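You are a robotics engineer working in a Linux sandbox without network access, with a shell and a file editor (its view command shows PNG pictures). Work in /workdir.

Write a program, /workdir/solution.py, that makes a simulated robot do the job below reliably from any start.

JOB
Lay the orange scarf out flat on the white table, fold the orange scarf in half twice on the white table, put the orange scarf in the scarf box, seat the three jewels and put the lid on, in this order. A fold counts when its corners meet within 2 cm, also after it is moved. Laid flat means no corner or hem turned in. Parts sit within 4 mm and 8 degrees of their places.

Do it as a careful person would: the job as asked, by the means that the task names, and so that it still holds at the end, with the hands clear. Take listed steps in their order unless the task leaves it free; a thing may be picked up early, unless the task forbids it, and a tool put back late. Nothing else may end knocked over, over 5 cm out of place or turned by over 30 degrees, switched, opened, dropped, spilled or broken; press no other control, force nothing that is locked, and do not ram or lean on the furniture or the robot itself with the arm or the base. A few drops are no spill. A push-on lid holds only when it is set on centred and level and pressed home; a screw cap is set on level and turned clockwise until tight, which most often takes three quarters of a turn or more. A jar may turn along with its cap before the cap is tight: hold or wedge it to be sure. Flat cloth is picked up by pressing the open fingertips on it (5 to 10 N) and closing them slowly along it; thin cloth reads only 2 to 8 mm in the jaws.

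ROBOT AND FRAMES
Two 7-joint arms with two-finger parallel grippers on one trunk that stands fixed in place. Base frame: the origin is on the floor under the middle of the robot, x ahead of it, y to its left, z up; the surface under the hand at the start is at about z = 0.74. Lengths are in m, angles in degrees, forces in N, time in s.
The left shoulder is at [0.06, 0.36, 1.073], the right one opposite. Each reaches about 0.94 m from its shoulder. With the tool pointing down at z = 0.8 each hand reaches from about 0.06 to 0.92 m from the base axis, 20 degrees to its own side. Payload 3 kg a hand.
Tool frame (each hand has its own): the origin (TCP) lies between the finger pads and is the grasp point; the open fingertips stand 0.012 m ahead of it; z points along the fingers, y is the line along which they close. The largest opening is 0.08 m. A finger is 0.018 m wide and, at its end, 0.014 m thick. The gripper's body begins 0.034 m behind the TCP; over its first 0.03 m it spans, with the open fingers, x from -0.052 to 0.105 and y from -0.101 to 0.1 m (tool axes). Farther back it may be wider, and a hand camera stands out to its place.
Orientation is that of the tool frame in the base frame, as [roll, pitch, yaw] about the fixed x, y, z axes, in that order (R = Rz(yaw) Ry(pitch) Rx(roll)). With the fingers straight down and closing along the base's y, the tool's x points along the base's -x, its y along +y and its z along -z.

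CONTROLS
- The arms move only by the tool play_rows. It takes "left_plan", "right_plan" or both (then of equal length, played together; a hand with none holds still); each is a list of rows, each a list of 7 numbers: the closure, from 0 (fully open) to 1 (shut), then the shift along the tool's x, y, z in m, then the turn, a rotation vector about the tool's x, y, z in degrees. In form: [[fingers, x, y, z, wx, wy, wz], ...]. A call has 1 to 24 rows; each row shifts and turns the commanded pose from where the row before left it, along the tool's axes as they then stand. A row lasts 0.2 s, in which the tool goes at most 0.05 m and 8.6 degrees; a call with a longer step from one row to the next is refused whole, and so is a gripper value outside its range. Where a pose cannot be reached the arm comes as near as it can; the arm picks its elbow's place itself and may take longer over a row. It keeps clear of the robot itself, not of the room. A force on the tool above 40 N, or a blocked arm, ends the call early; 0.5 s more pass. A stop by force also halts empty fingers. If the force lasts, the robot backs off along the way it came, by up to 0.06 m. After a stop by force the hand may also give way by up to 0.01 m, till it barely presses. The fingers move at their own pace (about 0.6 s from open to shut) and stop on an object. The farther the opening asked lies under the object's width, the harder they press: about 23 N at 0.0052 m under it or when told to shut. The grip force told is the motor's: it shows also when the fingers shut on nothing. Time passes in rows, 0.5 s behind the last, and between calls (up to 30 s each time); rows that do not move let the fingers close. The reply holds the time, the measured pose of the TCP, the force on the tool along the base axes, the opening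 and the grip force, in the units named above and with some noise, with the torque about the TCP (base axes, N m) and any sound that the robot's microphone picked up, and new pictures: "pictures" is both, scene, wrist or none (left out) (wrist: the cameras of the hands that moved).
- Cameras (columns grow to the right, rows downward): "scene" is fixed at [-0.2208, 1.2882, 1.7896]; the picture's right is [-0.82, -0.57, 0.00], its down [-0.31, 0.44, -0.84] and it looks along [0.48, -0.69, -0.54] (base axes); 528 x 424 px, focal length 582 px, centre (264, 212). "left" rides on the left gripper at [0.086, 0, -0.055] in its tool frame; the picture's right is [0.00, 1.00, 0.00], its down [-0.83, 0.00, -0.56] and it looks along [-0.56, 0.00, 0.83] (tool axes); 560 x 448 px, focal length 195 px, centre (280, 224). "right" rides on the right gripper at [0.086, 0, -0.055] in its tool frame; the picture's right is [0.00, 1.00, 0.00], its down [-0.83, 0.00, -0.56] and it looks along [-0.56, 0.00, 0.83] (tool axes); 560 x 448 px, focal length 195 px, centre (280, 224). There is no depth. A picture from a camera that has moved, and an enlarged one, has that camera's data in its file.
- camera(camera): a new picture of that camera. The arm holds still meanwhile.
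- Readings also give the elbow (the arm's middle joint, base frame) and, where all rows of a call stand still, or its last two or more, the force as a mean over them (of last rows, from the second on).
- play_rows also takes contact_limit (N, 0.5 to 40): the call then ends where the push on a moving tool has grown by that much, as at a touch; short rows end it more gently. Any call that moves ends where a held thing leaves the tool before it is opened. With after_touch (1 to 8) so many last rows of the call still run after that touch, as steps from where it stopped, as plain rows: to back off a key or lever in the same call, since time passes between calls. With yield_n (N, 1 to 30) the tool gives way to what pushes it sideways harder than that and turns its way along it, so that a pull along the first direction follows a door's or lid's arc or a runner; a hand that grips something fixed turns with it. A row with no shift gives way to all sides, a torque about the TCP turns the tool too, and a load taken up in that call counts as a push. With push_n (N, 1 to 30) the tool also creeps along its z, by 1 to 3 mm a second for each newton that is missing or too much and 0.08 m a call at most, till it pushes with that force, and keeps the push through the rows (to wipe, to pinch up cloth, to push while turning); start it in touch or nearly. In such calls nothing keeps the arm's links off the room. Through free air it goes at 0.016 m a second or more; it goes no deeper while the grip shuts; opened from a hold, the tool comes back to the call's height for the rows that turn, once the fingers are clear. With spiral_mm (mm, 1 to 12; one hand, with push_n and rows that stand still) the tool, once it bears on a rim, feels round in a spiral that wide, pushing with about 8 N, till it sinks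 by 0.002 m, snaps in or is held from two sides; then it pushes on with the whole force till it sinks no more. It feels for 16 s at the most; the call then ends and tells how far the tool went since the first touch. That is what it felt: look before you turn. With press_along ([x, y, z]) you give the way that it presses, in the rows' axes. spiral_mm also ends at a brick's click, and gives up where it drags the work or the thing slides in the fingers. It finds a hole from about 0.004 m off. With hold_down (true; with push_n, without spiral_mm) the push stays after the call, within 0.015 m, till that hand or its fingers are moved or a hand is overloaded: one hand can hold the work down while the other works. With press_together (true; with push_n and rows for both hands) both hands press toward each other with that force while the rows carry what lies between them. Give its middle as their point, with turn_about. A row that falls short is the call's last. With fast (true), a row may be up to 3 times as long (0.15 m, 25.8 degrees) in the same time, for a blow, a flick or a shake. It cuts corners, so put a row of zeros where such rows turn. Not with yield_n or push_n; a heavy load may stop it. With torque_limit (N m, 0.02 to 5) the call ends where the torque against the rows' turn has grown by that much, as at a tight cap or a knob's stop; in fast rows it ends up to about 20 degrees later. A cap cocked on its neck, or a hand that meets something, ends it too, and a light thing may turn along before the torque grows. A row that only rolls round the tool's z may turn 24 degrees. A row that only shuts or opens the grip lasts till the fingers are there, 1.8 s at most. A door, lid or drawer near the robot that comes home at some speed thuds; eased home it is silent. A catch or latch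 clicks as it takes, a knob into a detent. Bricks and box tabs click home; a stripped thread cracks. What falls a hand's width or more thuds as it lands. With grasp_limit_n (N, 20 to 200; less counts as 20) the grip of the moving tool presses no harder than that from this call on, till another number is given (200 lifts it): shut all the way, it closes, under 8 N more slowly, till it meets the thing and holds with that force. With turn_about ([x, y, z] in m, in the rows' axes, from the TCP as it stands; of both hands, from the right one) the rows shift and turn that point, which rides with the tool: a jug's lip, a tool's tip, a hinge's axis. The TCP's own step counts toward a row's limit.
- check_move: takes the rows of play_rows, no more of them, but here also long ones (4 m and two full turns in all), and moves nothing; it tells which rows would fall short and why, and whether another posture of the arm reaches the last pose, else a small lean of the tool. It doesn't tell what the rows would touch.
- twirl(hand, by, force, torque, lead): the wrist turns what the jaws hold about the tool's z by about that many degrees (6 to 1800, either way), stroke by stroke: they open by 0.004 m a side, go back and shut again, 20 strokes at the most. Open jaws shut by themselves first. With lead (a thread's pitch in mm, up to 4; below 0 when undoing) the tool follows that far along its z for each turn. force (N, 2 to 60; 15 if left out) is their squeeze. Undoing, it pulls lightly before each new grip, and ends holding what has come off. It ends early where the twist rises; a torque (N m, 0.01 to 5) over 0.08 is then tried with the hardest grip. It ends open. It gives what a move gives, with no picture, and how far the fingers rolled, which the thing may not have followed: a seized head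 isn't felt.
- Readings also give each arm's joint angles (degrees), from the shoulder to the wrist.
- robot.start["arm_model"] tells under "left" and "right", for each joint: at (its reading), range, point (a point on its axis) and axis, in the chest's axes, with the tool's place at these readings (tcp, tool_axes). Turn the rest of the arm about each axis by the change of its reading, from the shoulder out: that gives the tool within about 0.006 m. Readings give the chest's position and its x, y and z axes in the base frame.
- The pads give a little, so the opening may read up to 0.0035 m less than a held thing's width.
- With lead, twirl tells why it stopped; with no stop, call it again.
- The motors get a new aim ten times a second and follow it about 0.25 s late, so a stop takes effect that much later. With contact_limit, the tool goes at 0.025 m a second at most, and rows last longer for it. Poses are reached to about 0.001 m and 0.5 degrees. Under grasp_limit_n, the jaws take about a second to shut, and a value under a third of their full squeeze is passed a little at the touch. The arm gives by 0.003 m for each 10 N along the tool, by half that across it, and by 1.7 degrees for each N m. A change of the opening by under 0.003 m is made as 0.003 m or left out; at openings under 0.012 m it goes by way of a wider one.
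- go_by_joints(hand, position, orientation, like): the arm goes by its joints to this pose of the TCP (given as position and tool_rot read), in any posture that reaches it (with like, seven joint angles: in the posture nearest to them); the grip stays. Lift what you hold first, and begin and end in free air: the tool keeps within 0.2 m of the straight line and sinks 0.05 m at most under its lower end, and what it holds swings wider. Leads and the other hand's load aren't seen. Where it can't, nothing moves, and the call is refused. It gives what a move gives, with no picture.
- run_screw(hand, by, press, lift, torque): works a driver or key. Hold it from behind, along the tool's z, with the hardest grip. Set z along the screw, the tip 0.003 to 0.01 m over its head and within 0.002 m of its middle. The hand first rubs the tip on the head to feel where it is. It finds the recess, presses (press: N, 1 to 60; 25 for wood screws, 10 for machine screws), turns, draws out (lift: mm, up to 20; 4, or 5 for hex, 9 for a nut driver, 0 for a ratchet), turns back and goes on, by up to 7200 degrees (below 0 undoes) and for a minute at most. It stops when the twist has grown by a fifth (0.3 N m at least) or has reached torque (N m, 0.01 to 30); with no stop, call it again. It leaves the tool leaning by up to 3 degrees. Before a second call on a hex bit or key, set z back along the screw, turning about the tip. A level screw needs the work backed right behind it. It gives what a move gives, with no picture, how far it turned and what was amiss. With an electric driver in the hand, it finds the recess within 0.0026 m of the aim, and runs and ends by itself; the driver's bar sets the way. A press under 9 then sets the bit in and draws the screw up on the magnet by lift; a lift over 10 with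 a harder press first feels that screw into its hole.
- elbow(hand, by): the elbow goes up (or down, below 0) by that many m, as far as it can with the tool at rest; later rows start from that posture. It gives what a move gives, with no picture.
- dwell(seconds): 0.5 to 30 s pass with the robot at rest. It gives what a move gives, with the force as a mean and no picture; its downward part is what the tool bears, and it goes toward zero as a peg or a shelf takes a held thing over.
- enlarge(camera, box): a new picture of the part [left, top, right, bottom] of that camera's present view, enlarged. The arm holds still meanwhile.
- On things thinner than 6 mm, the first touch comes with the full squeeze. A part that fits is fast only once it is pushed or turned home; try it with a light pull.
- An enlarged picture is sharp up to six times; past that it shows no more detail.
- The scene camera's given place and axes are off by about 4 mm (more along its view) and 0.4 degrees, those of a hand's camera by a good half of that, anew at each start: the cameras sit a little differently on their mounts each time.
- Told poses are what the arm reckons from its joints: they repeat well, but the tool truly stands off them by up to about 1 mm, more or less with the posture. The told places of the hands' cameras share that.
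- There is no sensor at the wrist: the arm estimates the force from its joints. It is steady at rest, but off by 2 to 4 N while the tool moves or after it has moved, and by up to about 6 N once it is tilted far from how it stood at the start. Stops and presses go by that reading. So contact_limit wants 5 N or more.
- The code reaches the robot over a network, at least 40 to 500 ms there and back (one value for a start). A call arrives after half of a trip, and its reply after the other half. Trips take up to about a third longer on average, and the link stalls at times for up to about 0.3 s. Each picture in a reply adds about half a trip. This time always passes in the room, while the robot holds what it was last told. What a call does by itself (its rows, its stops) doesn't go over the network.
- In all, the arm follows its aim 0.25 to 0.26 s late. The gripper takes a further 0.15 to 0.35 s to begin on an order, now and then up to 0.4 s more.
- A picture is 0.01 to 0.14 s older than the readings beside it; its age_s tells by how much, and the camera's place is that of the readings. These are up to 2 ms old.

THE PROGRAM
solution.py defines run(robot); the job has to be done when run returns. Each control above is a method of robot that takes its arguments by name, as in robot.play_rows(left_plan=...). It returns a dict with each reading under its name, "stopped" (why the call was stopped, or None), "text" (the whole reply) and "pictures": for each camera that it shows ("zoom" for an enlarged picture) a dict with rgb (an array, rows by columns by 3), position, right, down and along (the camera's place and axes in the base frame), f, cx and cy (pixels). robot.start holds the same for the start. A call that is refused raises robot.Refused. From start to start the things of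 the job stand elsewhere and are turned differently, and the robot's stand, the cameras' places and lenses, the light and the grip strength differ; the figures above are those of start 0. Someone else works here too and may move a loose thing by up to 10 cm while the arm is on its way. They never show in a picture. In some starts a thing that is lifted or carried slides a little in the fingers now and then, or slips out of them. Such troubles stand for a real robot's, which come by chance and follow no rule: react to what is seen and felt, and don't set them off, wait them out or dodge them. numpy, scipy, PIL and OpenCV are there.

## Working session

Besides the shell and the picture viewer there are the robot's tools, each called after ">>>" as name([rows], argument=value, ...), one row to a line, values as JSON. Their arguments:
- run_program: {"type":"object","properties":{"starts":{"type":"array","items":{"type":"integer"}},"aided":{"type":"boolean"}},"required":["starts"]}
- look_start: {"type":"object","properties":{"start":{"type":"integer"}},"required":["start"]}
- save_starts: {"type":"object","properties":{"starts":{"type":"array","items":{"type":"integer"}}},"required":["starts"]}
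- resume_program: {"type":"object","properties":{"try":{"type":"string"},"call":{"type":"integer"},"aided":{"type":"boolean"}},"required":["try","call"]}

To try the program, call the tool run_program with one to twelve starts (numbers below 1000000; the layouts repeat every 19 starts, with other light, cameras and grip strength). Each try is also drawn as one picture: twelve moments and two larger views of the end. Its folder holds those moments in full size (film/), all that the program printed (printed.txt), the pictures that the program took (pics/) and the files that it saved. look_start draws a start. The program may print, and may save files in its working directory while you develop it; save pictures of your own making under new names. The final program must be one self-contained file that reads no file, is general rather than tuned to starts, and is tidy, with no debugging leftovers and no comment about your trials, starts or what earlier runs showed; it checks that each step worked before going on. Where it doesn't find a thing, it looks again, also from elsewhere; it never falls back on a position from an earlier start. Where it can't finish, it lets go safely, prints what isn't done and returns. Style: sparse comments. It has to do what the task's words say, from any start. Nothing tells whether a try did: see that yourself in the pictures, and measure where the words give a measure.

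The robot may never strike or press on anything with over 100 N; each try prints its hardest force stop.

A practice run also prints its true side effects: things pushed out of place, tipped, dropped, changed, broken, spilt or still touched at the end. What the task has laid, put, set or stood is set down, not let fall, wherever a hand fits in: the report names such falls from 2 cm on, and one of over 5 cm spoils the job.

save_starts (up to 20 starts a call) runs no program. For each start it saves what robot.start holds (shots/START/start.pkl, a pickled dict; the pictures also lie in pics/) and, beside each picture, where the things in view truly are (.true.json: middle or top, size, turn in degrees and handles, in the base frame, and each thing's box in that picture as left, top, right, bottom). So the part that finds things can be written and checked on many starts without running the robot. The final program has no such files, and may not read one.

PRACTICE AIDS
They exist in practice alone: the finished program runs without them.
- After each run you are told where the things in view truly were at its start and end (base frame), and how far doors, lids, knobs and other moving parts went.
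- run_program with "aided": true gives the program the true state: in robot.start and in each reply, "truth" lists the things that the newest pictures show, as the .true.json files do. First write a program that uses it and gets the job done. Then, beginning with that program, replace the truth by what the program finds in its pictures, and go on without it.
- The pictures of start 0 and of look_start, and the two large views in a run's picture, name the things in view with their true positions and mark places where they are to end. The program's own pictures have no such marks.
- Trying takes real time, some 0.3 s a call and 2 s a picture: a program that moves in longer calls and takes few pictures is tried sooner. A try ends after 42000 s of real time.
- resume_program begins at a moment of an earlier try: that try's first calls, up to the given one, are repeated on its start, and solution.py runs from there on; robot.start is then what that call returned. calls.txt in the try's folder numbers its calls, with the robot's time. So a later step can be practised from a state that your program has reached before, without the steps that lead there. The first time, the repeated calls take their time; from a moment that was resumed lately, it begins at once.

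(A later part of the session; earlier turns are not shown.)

View /workdir/pics/a.png

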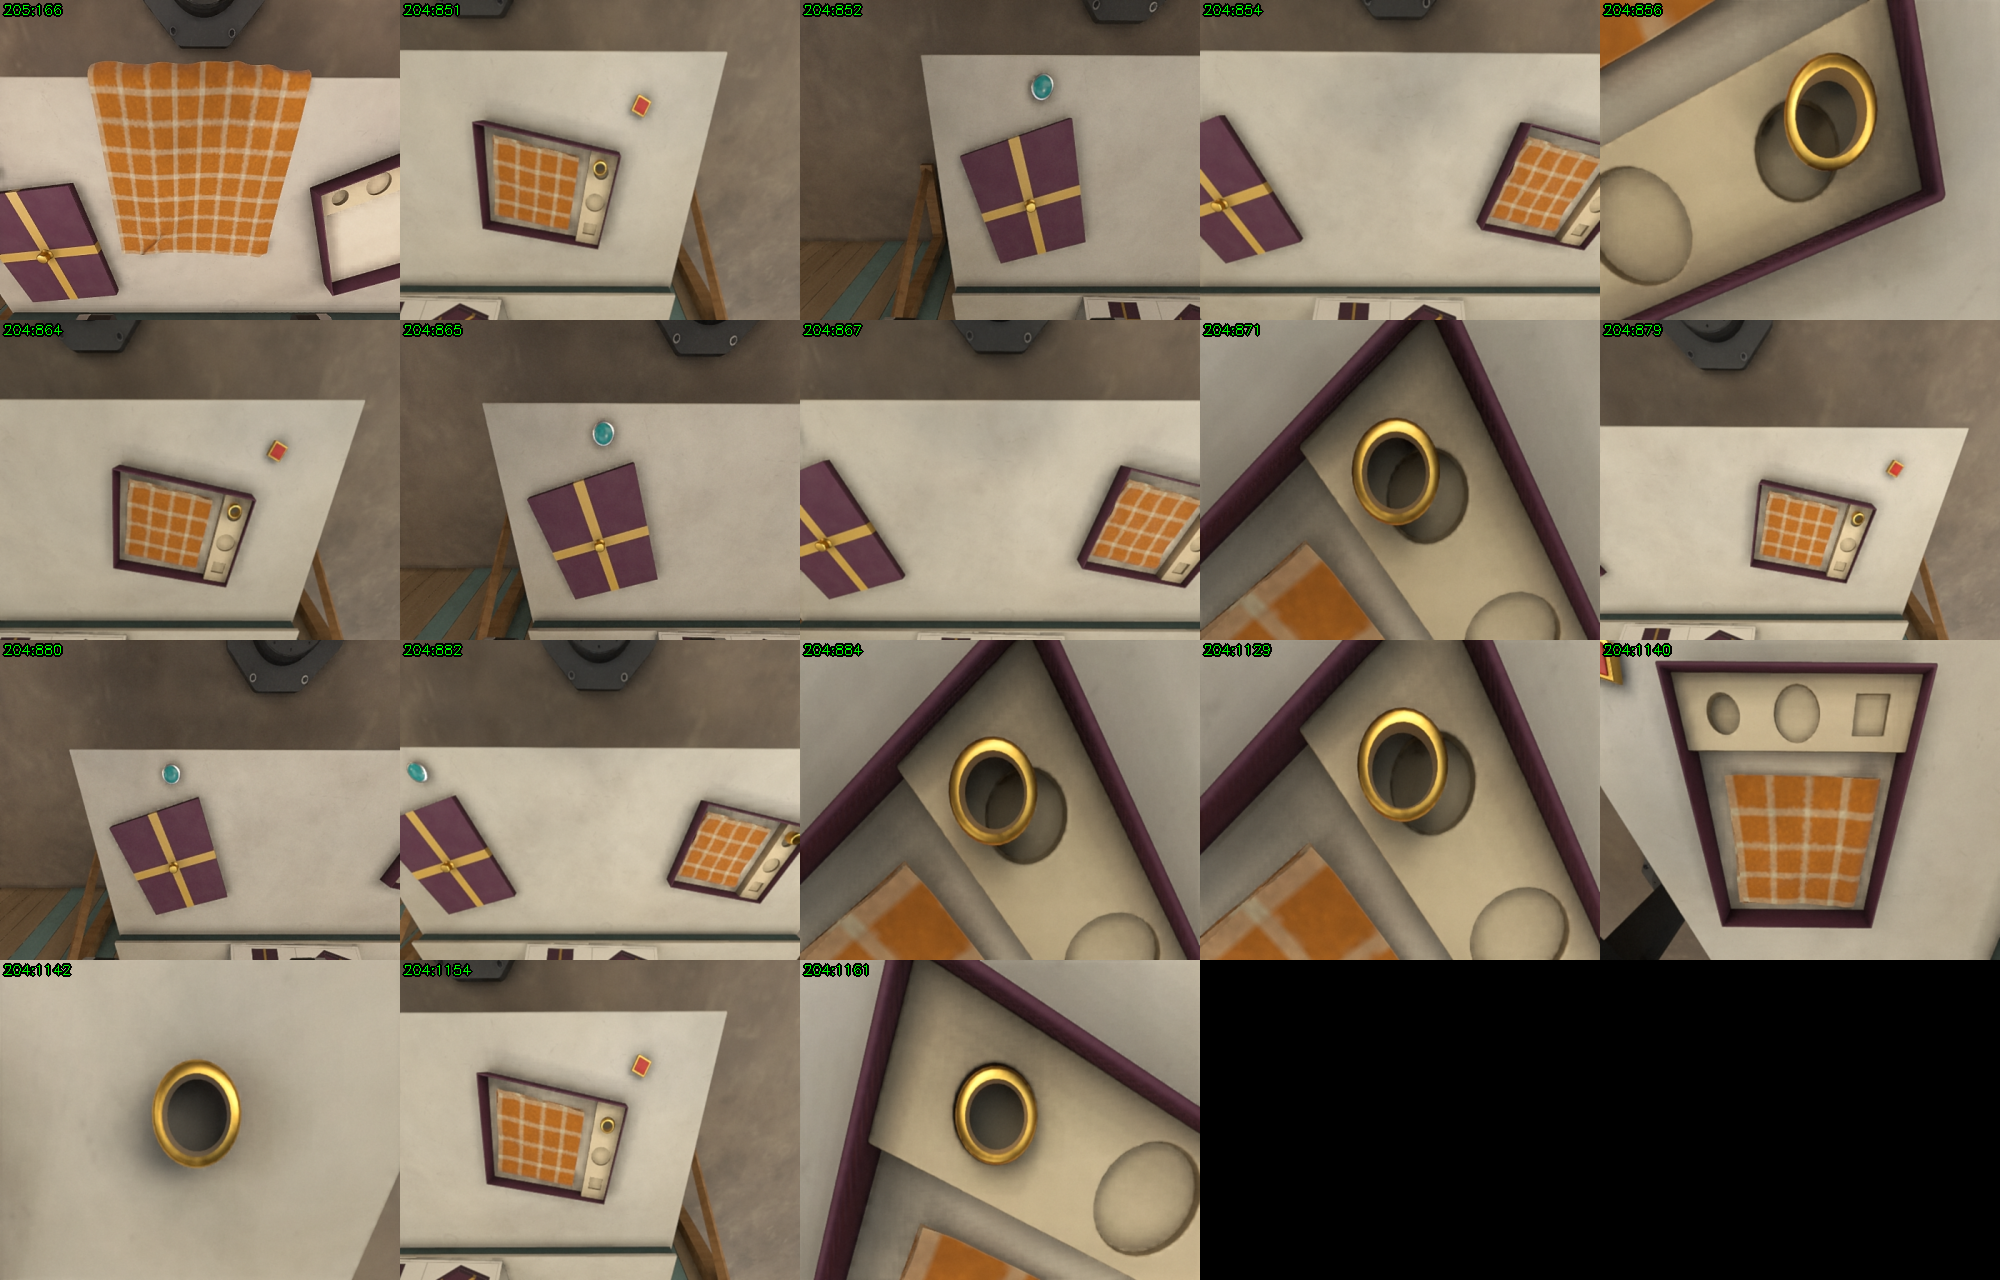

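```bash
cd /workdir; wc -l src/*.py solution.py; cat src/d_scarf.py
```

```text
   414 src/a_base.py
   168 src/b_rig.py
   447 src/c_table.py
   578 src/d_scarf.py
    34 src/dev.py
  1558 solution.py
  3199 total


# ---------------------------------------------------------------- the scarf

class Scarf:
    """Spreads, folds and packs the scarf."""

    SQUARE_ON = {'left': -90, 'right': 90}
    OVERHANG = 0.02
    # By the layers that are folded over: how far before the far hem each hand's fingertips end, and how far to the left.
    SHORT_OF = {1: {'left': 0.0225, 'right': 0.016}, 2: {'left': 0.022, 'right': 0.022}}
    ASIDE = {1: -0.0045, 2: 0.003}
    THICKNESS = {1: 0.0006, 2: 0.00175, 4: 0.00325}  # the least that so many layers read in the jaws

    def __init__(self, rig, bench):
        self.rig, self.bench = rig, bench
        self.packed, self.misses, self.openings = False, 0, 0
        self.yaws, self.lane = self.SQUARE_ON, 0.0

    def holds(self, hand):
        return 0.0006 < self.rig.width[hand] < 0.02 and self.rig.gap[hand] < 0.001

    def outline(self, hand, x, y, z):
        """The points that the scarf covers, on the table and over its edge, seen from above."""
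        edge = self.bench.edge
        self.rig.travel(hand, (edge + x, y), z, 0)
        grid = Frame((edge + 0.23, y)).grid((0.54, 0.8), 0.001)
        rgb = self.rig.look(hand).sample(raised(grid, TABLE + 0.002))
        beyond, red = grid[..., 0] < edge + 0.003, rgb[..., 0]
        rgb[beyond & (red < 1.5 * rgb[..., 2]) & (red < 1.4 * np.median(red[beyond]))] = 0  # the floor
        points = grid[cloth_mask(rgb, 0.001)]
        if len(points) < 3000:
            raise Trouble('the scarf is not where it was')
        return points

    def watch(self, y=None):
        y = self.lane if y is None else y
        self.rig.park('right')
        for _ in range(2):
            points = self.outline('left', 0.12, max(y, -0.2), 1.13)
            y, before = points[:, 1].mean(), y
            if abs(y - before) < 0.1:
                break
        sheet = Sheet(points)
        D.cloth('watch', round(sheet.area / SCARF ** 2, 3), 'sides', (sheet.sides * 1000).astype(int), 'miss', (np.array(list(sheet.missing.values())) * 1000).astype(int), round(sheet.frame.yaw), 'bl', *(np.array(list(sheet.blunt.values())) * 1000).astype(int))  #D
        return sheet

    def pinch(self, spots, gap=0.044, force=7, floor=TABLE):
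        """Presses open fingers on the cloth, closes them along it and lifts it a little."""
        rig = self.rig

        def height(hand, gap):
            return floor + TIP + 0.001 + (gap / 2 + 0.014) * abs(np.sin(np.radians(spots[hand].get('roll', 0))))

        rig.play({hand: dict(spot, z=max(floor + 0.1, rig.pose[hand][2] - 0.2), gap=gap) for hand, spot in spots.items()},
                 {**{hand: dict(z=height(hand, gap) + 0.015) for hand in spots}, 'step': 0.035},
                 {**{hand: dict(z=height(hand, gap)) for hand in spots}, 'step': 0.006})
        rig.play({**{hand: {} for hand in spots}, 'rows': 5}, push_n=force)
        for _ in range(4):
            rig.gap.update({hand: min(rig.width[hand], gap) for hand in spots})
            left = max(rig.gap[hand] for hand in spots)
            shut = {hand: dict(gap=0, z=rig.pose[hand][2] + height(hand, 0) - height(hand, left)) for hand in spots}
            if not rig.play({**shut, 'rows': max(1, int(left / 0.004))}, push_n=force):
                break
        rig.play({**{hand: dict(z=floor + TIP + 0.025) for hand in spots}, 'step': 0.012}, {'rows': 2}, grasp_limit_n=200)
        rig.look(next(iter(spots)), (140, 150, 420, 374)); D.cloth('pinched', {h: rig.width[h] for h in spots})  #D
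        return all(self.holds(hand) and rig.width[hand] > 0.0011 for hand in spots)

    def drop(self, *hands, gap=0.056):
        self.rig.play({hand: dict(gap=gap) for hand in hands}, {'rows': 3}, grasp_limit_n=200)
        self.rig.play({hand: dict(z=max(0.86, self.rig.pose[hand][2])) for hand in hands})

    def haul(self, *legs):
        self.rig.play(*legs)
        if not all(self.holds(hand) for hand in HANDS if hand in legs[0]):
            raise Trouble('the scarf slipped from the fingers')

    def both(self, width, x, z, step=0.045):
        """A leg for the two hands side by side, x ahead of the table's edge."""
        return {'step': step, **{hand: within_reach(hand, (self.bench.edge + x, self.lane + SIDE[hand] * width / 2), z,
                                                    self.yaws[hand]) for hand in HANDS}}

    def slanted(self, hand, x, y, z, tilt, splay=0, lean=0, shift=0):
        """The pose with the fingertips x ahead of the table's edge and z above it, tilted away from the robot.

        With a shift, the place is that of the lower fingertip, so far from the middle of the jaws.
        """
        pose = np.array([self.bench.edge + x, y, TABLE + z, self.SQUARE_ON[hand] + SIDE[hand] * splay, lean, SIDE[hand] * tilt])
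        pose[:3] += tool_axes(pose) @ (0, SIDE[hand] * shift, -TIP)
        return dict(zip(Rig.KEYS, pose))

    def grip_overhang(self, places, layers):
        """Scoops up the hem that hangs over the table's edge with the lower fingers and shuts the jaws on it.

        Close to its shoulder or to the other hand, a hand has to be splayed for that; tells by how much.
        """
        rig, edge, tilt = self.rig, self.bench.edge, 55
        close = 0 < np.ptp(list(places.values())) < 0.25
        splay = {hand: -14 if close else np.clip(200 * (SIDE[hand] * y - edge + 0.22), 0, 30) for hand, y in places.items()}
        clear = -0.035 if len(places) == 2 else -0.045

        def leg(x, z, gap, step):
            poses = {hand: self.slanted(hand, x - abs(splay[hand]) / 7000, y, z, tilt, splay[hand], shift=gap / 2)
                     for hand, y in places.items()}
            return {'step': step, **{hand: dict(pose, gap=gap) for hand, pose in poses.items()}}

        wide = {hand: y + SIDE[hand] * 0.05 * close for hand, y in places.items()}
        rig.play({hand: dict(xy=(edge + 0.13, y), z=0.97, yaw=self.SQUARE_ON[hand], lean=0, roll=0) for hand, y in wide.items()})
        for hand, y in wide.items():
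            rig.swing(hand, [45, 25, 0, 155, -130, 45, 90], **self.slanted(hand, 0.06, y, 0.2, tilt, splay[hand]))
        rig.play(leg(-0.02, 0.04, 0.07, 0.045))
        x = -0.005
        for tries_left in (2, 1, 0):
            rig.play(leg(clear, 0, 0.07, 0.03), leg(clear, -0.04, 0.07, 0.03), {'rows': 1}, leg(x, -0.04, 0.07, 0.015), {'rows': 1})
            if rig.play(leg(x, -0.022, 0.048, 0.005), leg(x - 0.004, -0.003, 0.024, 0.005), leg(x, 0, 0.014, 0.003), {'rows': 2},
                        contact_limit=20) and tries_left:
                x -= 0.004
                continue
            rig.play(leg(x, 0.002, 0, 0.005), {'rows': 6})
            [self.rig.look(h, (140, 150, 420, 374)) for h in places]; D.cloth('scooped', x, layers, [self.rig.width[h] for h in places])  #D
            if min(rig.width[hand] for hand in places) > self.THICKNESS[layers] or not tries_left:
                break
            rig.play(leg(x, 0, 0.02, 0.005), {'rows': 4})
            x += 0.0025
        self.haul(leg(0.002, 0.03, 0, 0.01))
        return splay
    def tips(self, hand): return self.rig.pose[hand][:3] + TIP * self.rig.axes[hand][:, 2]  #D

    def slip_out(self, hands, way):
        """Opens the slanted hands and draws them from under the cloth, the way that they lean."""
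        rig = self.rig
        rig.play({hand: dict(gap=0.02) for hand in hands}, {'rows': 3}, grasp_limit_n=200)
        rig.play({'step': 0.015, **{hand: dict(xy=rig.pose[hand][:2] + 0.04 * toward(way), z=rig.pose[hand][2] + 0.005) for hand in hands}},
                 {hand: dict(z=0.85) for hand in hands},
                 {hand: dict(x=max(rig.pose[hand][0], self.bench.edge + 0.12), y=rig.pose[hand][1] + SIDE[hand] * 0.03, z=0.96)
                  for hand in hands})

    def can_pinch(self, xy, yaw):
        """Whether the left hand gets down to a place past the box, the lid and the jewels."""
        bench, hand = self.bench, Frame(xy, yaw)
        knuckles = hand.at(np.array([[-0.02], [0.02]]), np.linspace(-0.08, 0.08, 9))
        return (reaches('left', xy) and max(bench.level(hand.at(0, b)) for b in (-0.05, 0, 0.05)) < LID_TOP
                and hand.at(0, np.array([-0.035, 0.035]))[:, 0].min() > bench.edge
                and bench.finger_room(xy, yaw, 0.06, 'scarf') > 0.003 and np.abs(bench.box.distance(knuckles, BOX_SIZE)).min() > 0.011)

    def pick_up(self, sheet):
        """Lifts the scarf with the left hand by the sharpest tip of its outline, or else anywhere."""
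        bench, points = self.bench, sheet.points
        tips = sorted(cv2.convexHull(points.astype(np.float32))[:, 0], key=lambda tip: sharpness(points, tip, 0.06))
        places = [(tip + 0.02 * inward(points, tip), nearest(heading(inward(points, tip)), -50, 180)) for tip in tips]
        places += [(xy, nearest(bench.box.yaw + turn, -60, 180))
                   for xy in sorted(points[::97], key=lambda xy: span(xy, points.mean(0))) for turn in (0, 90)]
        options = []
        for xy, yaw in places:
            if len(options) < 4 and all(span(xy, other['xy']) > 0.04 for other in options) and self.can_pinch(xy, yaw):
                options.append(dict(xy=xy, yaw=yaw))
        if not options:
            raise Trouble('no part of the scarf can be pinched')
        spot = options[self.misses % len(options)]
        D.log('tip', spot['xy'], spot['yaw'])  #D
        self.misses += 1
        if not self.pinch({'left': spot}, 0.06, floor=min(bench.level(spot['xy']), BOX_FLOOR)):
            raise Trouble('the scarf was not pinched')
        if self.rig.width['left'] > 0.0055:
            raise Trouble('the pinch is too thick to be safe')
        x, y = spot['xy']
        self.haul({'left': dict(xy=(max(x, bench.edge + 0.15), max(y, -0.15)), z=0.95), 'step': 0.03},
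                  {'left': dict(xy=(bench.edge + 0.15, np.clip(y, 0, 0.3)), z=1.28)})
        self.misses = 0

    def take_trailing_hem(self):
        """Draws the hanging scarf over the table's edge; the right hand takes a hem near the corner that comes last.

        Held beside its diagonal, the scarf then hangs with its two other corners well apart.
        """
        rig, edge = self.rig, self.bench.edge

        def leg(x, y, z, step, roll=0):
            pose = within_reach('left', (edge + x, self.lane + y), z, -50)
            return {'left': dict(pose, lean=pose['lean'] + roll * 0.75, roll=pose['roll'] - roll * 0.65), 'step': step}

        def trailing():
            points = self.outline('right', 0.12, self.lane - 0.12, 1.02)
            behind = points[(points - rig.pose['left'][:2]) @ toward(50) < 0]
            if len(behind) < 500:
                raise Trouble('the trailing scarf was not seen')
            tip = behind[np.argmax(span(behind, rig.pose['left']))]
            D.cloth('trail', tip, heading(inward(points, tip)), sharpness(points, tip, 0.05))  #D
            return points, Frame(tip, heading(rig.pose['left'][:2] - tip))

        rig.swing('right', [-39, -20, 0, 145, 0, 55, -39])
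        self.haul(leg(0.06, -0.05, 1.27, 0.048), {'rows': 2})
        self.haul(leg(-0.05, -0.08, 1.25, 0.04), leg(-0.05, -0.15, 1.02, 0.048),
                  leg(0.33, 0.1, 0.94, 0.035), leg(0.36, 0.27, 0.85, 0.035, 18))
        points, tip = trailing()
        for height in (0.95, 1.03):
            if tip.xy[0] < edge + 0.015:
                self.haul(leg(0.4, 0.25, height, 0.035, 18), leg(0.4, 0.3, 0.85, 0.035, 18))
                points, tip = trailing()
        for along, inset in ((0.062, 0.013), (0.05, 0.018), (0.035, 0.022)):
            side = max((-1, 1), key=lambda side: min(flare(points, tip, side, radius) for radius in (along - 0.02, along + 0.02)))
            hem = Frame(tip.xy, tip.yaw + side * flare(points, tip, side, along))
            spot = within_reach('right', hem.at(along, -side * inset), TABLE + TIP, hem.yaw - side * 90)
            D.log('hem', side, hem.yaw, [[round(flare(points, tip, s, r)) for r in (0.025, 0.042, 0.062, 0.082)] for s in (-1, 1)], spot['xy'])  #D
            if self.pinch({'right': spot}):
                return spot['yaw'] + 90 - tip.yaw
            self.drop('right')
            points, tip = trailing()
        raise Trouble('the trailing hem was not pinched')

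    def stretch(self, least, most, z):
        """Draws the hands apart, no farther than the scarf allows, and tells how far apart they may be."""
        self.haul(self.both(least, 0.2, z), {'rows': 2})
        taut = self.rig.play(self.both(most, 0.2, z, 0.003), contact_limit=7)
        width = span(self.rig.pose['left'], self.rig.pose['right']) - (0.02 if taut else 0)
        D.log('taut', least, most, width, dict(self.rig.width))  #D
        self.rig.play(self.both(width, 0.2, z), contact_limit=40)
        return width

    def lay_triangle(self, right_yaw):
        """Lays the scarf down from the line between the hands, so that a corner points outward."""
        self.yaws = {'left': 0, 'right': right_yaw}
        apart = np.clip(1.1 * span(self.rig.pose['left'], self.rig.pose['right']), 0.24, 0.39)
        width = self.stretch(apart, 0.44, 1.1)
        self.haul(self.both(width, 0.38, 1.08), self.both(width, 0.3, 0.99, 0.03), self.both(width, 0.06, 0.78, 0.03))
        self.drop('left', gap=0.04)

    def take_apex(self):
        """Pinches the corner at the triangle's tip with the left hand; tells how far it is from the right hand."""
        for lean, inset in ((12, 0.015), (8, 0.026), (15, 0.02)):
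            points = self.outline('left', 0.17, self.lane + 0.1, 1.1)
            apex, held = points[np.argmax(points[:, 0])], self.rig.pose['right'][:2]
            hem = (heading(apex - held) + heading(-inward(points, apex)) + 50) / 2
            D.cloth('apex', apex, hem, span(apex, held), heading(inward(points, apex)), sharpness(points, apex, 0.05))  #D
            if span(apex, held) < 0.222:
                break
            spot = within_reach('left', Frame(apex, hem).at(-inset, inset - 0.003), TABLE + TIP, hem - 90, lean)
            if self.pinch({'left': spot}) and self.rig.width['left'] < 0.0028:
                return span(apex, held)
            self.drop('left')
        raise Trouble('the second corner was not pinched')

    def open_out(self, sheet):
        """Gets the two ends of a hem of the crumpled scarf into the hands and draws it over the edge onto the table."""
        bench = self.bench
        self.pick_up(sheet)
        self.openings += 1
        if len(bench.jewels) < len(POCKETS) or bench.in_the_way():
            self.haul({'left': dict(xy=(bench.edge + 0.17, 0.45), z=1.36)})
            bench.clear_with_right()
        self.lay_triangle(self.take_trailing_hem())
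        apart = self.take_apex()
        self.yaws = {'left': 0, 'right': 90}
        width = self.stretch(np.clip(apart - 0.05, 0.2, 0.26), 0.29, 1.14)
        self.haul(self.both(width, -0.03, 1.12), self.both(width, -0.03, 0.95),
< truncated lines 264-316 >
...nd its yaw in those frames. Of two hands the left one leans,
        to keep its camera above the box and, when they have turned far, its wrist off the other arm.
        """
        rig = self.rig

        def pose(frame, a, b, yaw):
            lean = np.interp(frame.yaw, (35, 75), (-5, 15)) if b > 0 else 0
            return dict(xy=frame.at(a, b) - TIP * np.sin(np.radians(lean)) * toward(frame.yaw + yaw), yaw=frame.yaw + yaw, lean=lean)

        first, *stages = [{hand: pose(frame, *spot) for hand, spot in spots.items()} for frame in frames]
        rig.play({hand: dict(first[hand], z=0.84, roll=0, gap=gap) for hand in spots},
                 {**{hand: dict(z=TABLE + TIP + 0.02) for hand in spots}, 'step': 0.035},
                 {**{hand: dict(z=TABLE + TIP + 0.004) for hand in spots}, 'step': 0.006})
        rig.play({**{hand: {} for hand in spots}, 'rows': 6}, push_n=8)
        rig.play(*[{**stage, 'step': 0.012} for stage in stages], {'rows': 1}, push_n=8)
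        rig.play({hand: dict(z=0.9) for hand in spots})
        sheet = self.watch()
        D.cloth('slid', frames[-1].xy)  #D
        return sheet

    def slide_to_edge(self, sheet):
        """Slides the scarf till its near side hangs over the table's edge."""
        left, right = sheet.tip[Sheet.NEAR_LEFT], sheet.tip[Sheet.NEAR_RIGHT]
        hem, x = Frame((left + right) / 2, heading(left - right) - 90), self.bench.edge - self.OVERHANG
        if span(left, right) < 0.25:
            return self.slide([hem, Frame((x, hem.xy[1]))], {'left': (0.048, 0, 0)}, OPEN)
        spots = {hand: (0.048, SIDE[hand] * (span(left, right) / 2 - 0.035), self.SQUARE_ON[hand]) for hand in HANDS}
        return self.slide(hem.turning_to(Frame((x, self.lane)), 1), spots, 0.004)

    def turn_to_edge(self, sheet):
        """Turns the halved scarf so that its hems lie on the left, and slides its end over the table's edge."""
        edge = self.bench.edge
        turned = Frame((edge + 0.18, self.lane - np.clip(self.lane, -0.02, 0.02)), 90)
        end = Frame((edge - self.OVERHANG - 0.003 + sheet.sides[::2].mean() / 2, self.lane - np.clip(self.lane, -0.11, 0.11)), 90)
        spots = {'left': (0, 0.12, -90), 'right': (0, -0.12, 90)}
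        return self.slide(Frame(sheet.middle, sheet.frame.yaw).turning_to(turned) + [end], spots, OPEN)

    def corners_to_edge(self, sheet):
        """Turns the folded scarf and slides its four corners over the table's edge; tells where along it they hang."""
        edge, tip, y = self.bench.edge, sheet.tip[Sheet.FAR_LEFT], self.lane - np.clip(self.lane, -0.07, 0.07)
        for _ in range(3):
            frames = Frame(sheet.middle, nearest(heading(tip - sheet.middle), 90)).turning_to(Frame((edge + 0.135, y), 180))
            frames.append(Frame((edge - 0.03 + span(tip, sheet.middle), y), 180))
            sheet = self.slide(frames, {'left': (0.02, 0, -180)}, OPEN)
            tip = sheet.points[np.argmin(sheet.points[:, 0])]
            D.log('point', tip[0] - edge)  #D
            if tip[0] < edge - 0.014:
                return sheet.points[np.abs(sheet.points[:, 0] - edge) < 0.015, 1].mean()
        raise Trouble('the corners of the scarf do not hang over the edge')

    def hang_over(self, sheet, margin):
        """Sees to it that both near corners of the slid scarf hang over the edge; tells where to grip them."""
        for tries_left in (2, 1, 0):
            x, y = sheet.points.T
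            ends = np.percentile(y[x < max(self.bench.edge + 0.015, x.min() + 0.03)], (99.8, 0.2)) + (-margin, margin)
            overhang = self.bench.edge - np.array([x[np.abs(y - end) < 0.012].min(initial=1) for end in ends])
            D.log('overhang', overhang)  #D
            if overhang.min() > (0.01 if tries_left else 0.005):
                return dict(zip(HANDS, ends))
            if tries_left:
                sheet = self.slide_to_edge(sheet)
        raise Trouble('the scarf does not hang over the edge')

    def far_corner(self, hand, guess):
        """The far corner on a hand's side, as its camera sees it."""
        grid = Frame(guess).grid((0.16, 0.14), 0.001)
        view = self.rig.look(hand, around=raised(guess, TABLE), radius=0.09)
        points = grid[cloth_mask(view.sample(raised(grid, TABLE + 0.002)), 0.001)]
        if len(points) < 500:
            raise Trouble('a far corner of the scarf was not seen')
        out = points @ (1, SIDE[hand])
        tip = points[out > out.max() - 0.003].mean(0)
        close = points[span(points, tip) < 0.03]
        square = np.array([np.percentile(close[:, 0], 99), SIDE[hand] * np.percentile(SIDE[hand] * close[:, 1], 99)])
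        D.cloth('far', hand, tip, square)  #D
        return (tip + square) / 2

    def lay_again(self, sheet):
        """Lets the scarf hang from its near corners, held flat, and lays it down again toward the robot."""
        places = self.hang_over(self.slide_to_edge(sheet), 0.012)
        splay = self.grip_overhang(places, 1)

        def leg(x, z, step=0.045):
            return {'step': step, **{hand: self.slanted(hand, x, y, z, 35, splay[hand]) for hand, y in places.items()}}

        far = min(0.48, 0.87 - self.bench.edge)
        self.haul(leg(0.07, 0.13), leg(0.22, 0.38), leg(far, 0.35), {'rows': 3})
        D.cloth('hung')  #D
        self.haul(leg(far - 0.08, 0.29, 0.03), leg(0.12, 0.05, 0.03), leg(0.05, 0.02, 0.02))
        self.slip_out(HANDS, 180)

    def lay_flat(self, sheet):
        """Works on the scarf till it lies flat in the work area."""
        square, passes = (SCARF, SCARF), 0
        while True:
            spread = sheet.matches(square, 0.04)
            if spread or sheet.has_near_hem(0.05) and sheet.area > 0.8 * SCARF ** 2:
                curled = [key for key in Sheet.CORNERS if (spread if key[0] > 0 else 0.005 < sheet.missing[key] < 0.035)]
                sheet = self.smooth(sheet, curled) if curled else sheet
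            pointed = max(sheet.blunt.values()) < (0.012 if self.openings < 6 else 0.02)
            if pointed and sheet.matches(square, 0.016):
                return sheet
            if passes < 1 + pointed and sheet.has_near_hem(0.025 if passes else 0.05):
                self.lay_again(sheet)
                passes += 1
            elif self.openings < 15:
                self.open_out(sheet)
                passes = 0
            else:
                raise GiveUp('the scarf did not come to lie flat')
            sheet = self.watch()

    def fold(self, sheet, margin, layers):
        """Takes the overhanging near corners and lays them on the far ones."""
        rig, edge = self.rig, self.bench.edge
        places = self.hang_over(sheet, margin)
        splay = self.grip_overhang(places, layers)
        start = {hand: np.array([0.44, y]) for hand, y in places.items()}

        def leg(spots, z, tilt, step=0.025, part=0):
            turns = {hand: ((1 - part) * splay[hand], -part * min(0.8 * splay[hand], 15)) for hand in spots}
            return {'step': step, **{hand: self.slanted(hand, x - edge, y, z, tilt, *turns[hand]) for hand, (x, y) in spots.items()}}

        def arc(part):
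            middle, across = (far['left'] + far['right']) / 2, far['left'] - far['right']
            half = span(*start.values()) / 2
            half += np.clip(np.linalg.norm(across) / 2 - margin - half, -0.003, 0.001)
            end = Frame(middle, heading(across) - 90)
            goals = {hand: end.at(-self.SHORT_OF[layers][hand], SIDE[hand] * half + self.ASIDE[layers]) for hand in HANDS}
            spots = {hand: start[hand] + part * (goals[hand] - start[hand]) for hand in HANDS}
            return leg(spots, 0.16 - 0.138 * part + 0.02 * np.sin(np.pi * part), 35 - 65 * part, 0.02, part)

        self.haul(leg(start, 0.12, 45), leg(start, 0.215, 40), leg(start, 0.16, 35), {'rows': 1})
        D.log('top', [np.array(rig.joints[h]).astype(int).tolist() for h in HANDS])  #D
        far = {hand: self.far_corner(hand, np.array([0.62, y])) for hand, y in places.items()}
        self.haul(arc(0.2), arc(0.4), arc(0.6), {'rows': 1})
        far = {hand: self.far_corner(hand, far[hand]) for hand in HANDS}
        self.haul(arc(0.8), arc(1.0), {'rows': 2})
        [self.rig.look(h, FULL) for h in HANDS]; D.cloth('placed', np.array([self.tips(h) for h in HANDS]), [np.array(rig.joints[h]).astype(int).tolist() for h in HANDS])  #D
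        self.slip_out(HANDS, 0)

    def pack(self, sheet):
        """Lifts the folded scarf by its four corners and lays it down along a diagonal of the box."""
        self.bench.look_at_box()
        edge, box, y = self.bench.edge, self.bench.box, self.corners_to_edge(sheet)
        self.grip_overhang({'left': y}, 4)
        if self.rig.width['left'] < 0.0026:
            raise Trouble('not all four corners are in the jaws')
        inside = box.at(*INSIDE)
        way = nearest(box.yaw + 45, 180 + heading(inside - shoulder('left')), 90)

        def leg(ahead, z, step=0.02):
            x, y = inside + ahead * toward(way)
            return {'left': self.slanted('left', x - edge, y, z, 27, way - 180), 'step': step}

        D.log('way', way, inside, box.yaw)  #D
        self.haul({'left': self.slanted('left', 0.05, y, 0.14, 45), 'step': 0.025},
                  {'left': self.slanted('left', 0.13, y, 0.31, 30), 'step': 0.03}, leg(-0.13, 0.31, 0.035), {'rows': 4})
        self.rig.look('left', FULL); D.cloth('hung', np.array(self.rig.joints['left']).astype(int))  #D
        self.haul(leg(-0.125, 0.235), leg(-0.06, 0.175), leg(0.01, 0.11), leg(0.055, 0.07), leg(0.085, 0.052, 0.012), {'rows': 2})
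        self.rig.look('left', FULL); D.cloth('in', self.tips('left'))  #D
        self.slip_out(['left'], way)
        points = self.seen_in_box()
        inside = Frame(self.bench.box.at(*INSIDE), self.bench.box.yaw)
        tip = inside.at(*np.clip(inside.local(points[np.argmax(points @ toward(way))]), -0.083, 0.083))
        self.wipe('left', {'left': Frame(tip, way)}, 4, floor=BOX_FLOOR)
        self.seen_in_box()

    def seen_in_box(self):
        """The points of the scarf, which has to lie within the walls of the box and still be a square."""
        bench = self.bench
        view = bench.look_at_box()
        grid = bench.box.grid((0.4, 0.45), 0.001)
        points = grid[cloth_mask(view.sample(raised(grid, BOX_FLOOR + 0.008)), 0.001)]
        outside = Frame(bench.box.at(*INSIDE), bench.box.yaw).distance(points, INSIDE_SIZE) > 0.016
        if len(points) > 3000: sheet = Sheet(points); D.cloth('packed', len(points), outside.sum(), bench.box.local(points).min(0), bench.box.local(points).max(0), (sheet.sides * 1000).astype(int), (np.array(list(sheet.missing.values())) * 1000).astype(int))  #D
        if len(points) < 3000 or outside.sum() > 60 or not Sheet(points).matches((SCARF / 2, SCARF / 2), 0.04):
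            raise Trouble('the scarf does not lie well in the box')
        return points

    def settle(self, size, corners, layers):
        """Checks a fold by its outline, and wipes down the corners that were laid on each other."""
        sheet = self.watch()
        if not sheet.matches(size, 0.03):
            raise Trouble('the fold is not true')
        for hand, key in corners.items():
            self.wipe(hand, {hand: sheet.pointing(key)}, layers)
            self.rig.go(hand, y=sheet.corner[key][1], z=0.9)
        return self.watch()

    def fold_and_pack(self):
        bench = self.bench
        bench.clear_with_left()
        self.lane = bench.work.xy[1]
        sheet = self.lay_flat(self.watch(bench.cloth[:, 1].mean() if len(bench.cloth) else None))
        self.fold(self.slide_to_edge(sheet), 0.012, 1)
        sheet = self.settle((SCARF / 2, SCARF), {'left': Sheet.FAR_LEFT, 'right': Sheet.FAR_RIGHT}, 2)
        self.fold(self.turn_to_edge(sheet), 0.015, 2)
        self.pack(self.settle((SCARF / 2, SCARF / 2), {'left': Sheet.FAR_LEFT}, 4))
        self.packed = True
        bench.cloth = bench.cloth[:0]

    def let_go(self):
        """Lowers the scarf onto the work area if a hand has it."""
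        rig, bench = self.rig, self.bench
        hands = [hand for hand in HANDS if self.holds(hand) and hand not in bench.held]
        if len(hands) == 2:
            rig.play({hand: dict(x=max(rig.pose[hand][0], bench.edge + 0.1), z=max(rig.pose[hand][2], 0.84)) for hand in hands},
                     contact_limit=40)
            rig.play({hands.pop(): dict(gap=0.03)}, {'rows': 3}, grasp_limit_n=200)
        for hand in hands:
            x, y, z = rig.pose[hand][:3]
            aloft = z > 0.79 or x < bench.edge + 0.03
            if aloft:
                rig.play({hand: dict(x=np.clip(x, bench.edge + 0.1, 0.6), z=max(z, 0.84))}, contact_limit=40)
            bench.let_go(OTHER[hand])
            rig.park(OTHER[hand])
            if aloft:
                yaw = rig.pose[hand][3]
                upright = {} if rig.twisted(hand) else dict(yaw=nearest(yaw, easy_yaw(hand, bench.work.xy), 180), lean=0, roll=0)
                rig.play({hand: dict(z=max(z, 1.22 if upright else 1.0))},
                         {hand: dict(upright, xy=bench.work.at(-0.07, -0.05 * SIDE[hand]))},
                         {hand: dict(xy=bench.work.at(-0.05, 0.08 * SIDE[hand]), z=0.785 if upright else 0.82), 'step': 0.03})
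            self.drop(hand, gap=0.03)


def let_go(bench, scarf):
    """Empties both hands as gently as it can."""
    for step in (scarf.let_go, lambda: bench.let_go('left'), lambda: bench.let_go('right'), lambda: bench.rig.park(*HANDS)):
        for _ in range(3):
            try:
                step()
                break
            except MISHAPS as trouble:
                print(f'While letting go: {trouble}.')


def run(robot):
    rig = Rig(robot)
    bench = Bench(rig)
    scarf = Scarf(rig, bench)
    for _ in range(24):
        try:
            bench.prepare()
            if not scarf.packed:
                scarf.fold_and_pack()
            for name in POCKETS:
                if name not in bench.seated:
                    bench.seat(name)
            bench.close_box()
            break
        except SystemExit: return  #D
        except MISHAPS as trouble:
            print(f'Trying again: {trouble}.')
            D.trouble(trouble, rig)  #D
            let_go(bench, scarf)
        except GiveUp as trouble:
            print(f'Giving up: {trouble}.')
            break
    try:
        rig.park(*HANDS)
    except Trouble as trouble:
        print(f'While taking the hands away: {trouble}.')
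    undone = ['folding and packing the scarf'] * (not scarf.packed)
    undone += [f'seating the {name}' for name in POCKETS if name not in bench.seated] + ['putting the lid on'] * (not bench.closed)
    print(f'Not done: {", ".join(undone)}.' if undone else 'Done.')
_run = run  #D
def run(robot):  #D
    try: _run(robot)  #D
    except SystemExit: pass  #D
    except Exception: import traceback; D.log('CRASH', traceback.format_exc())  #D
```

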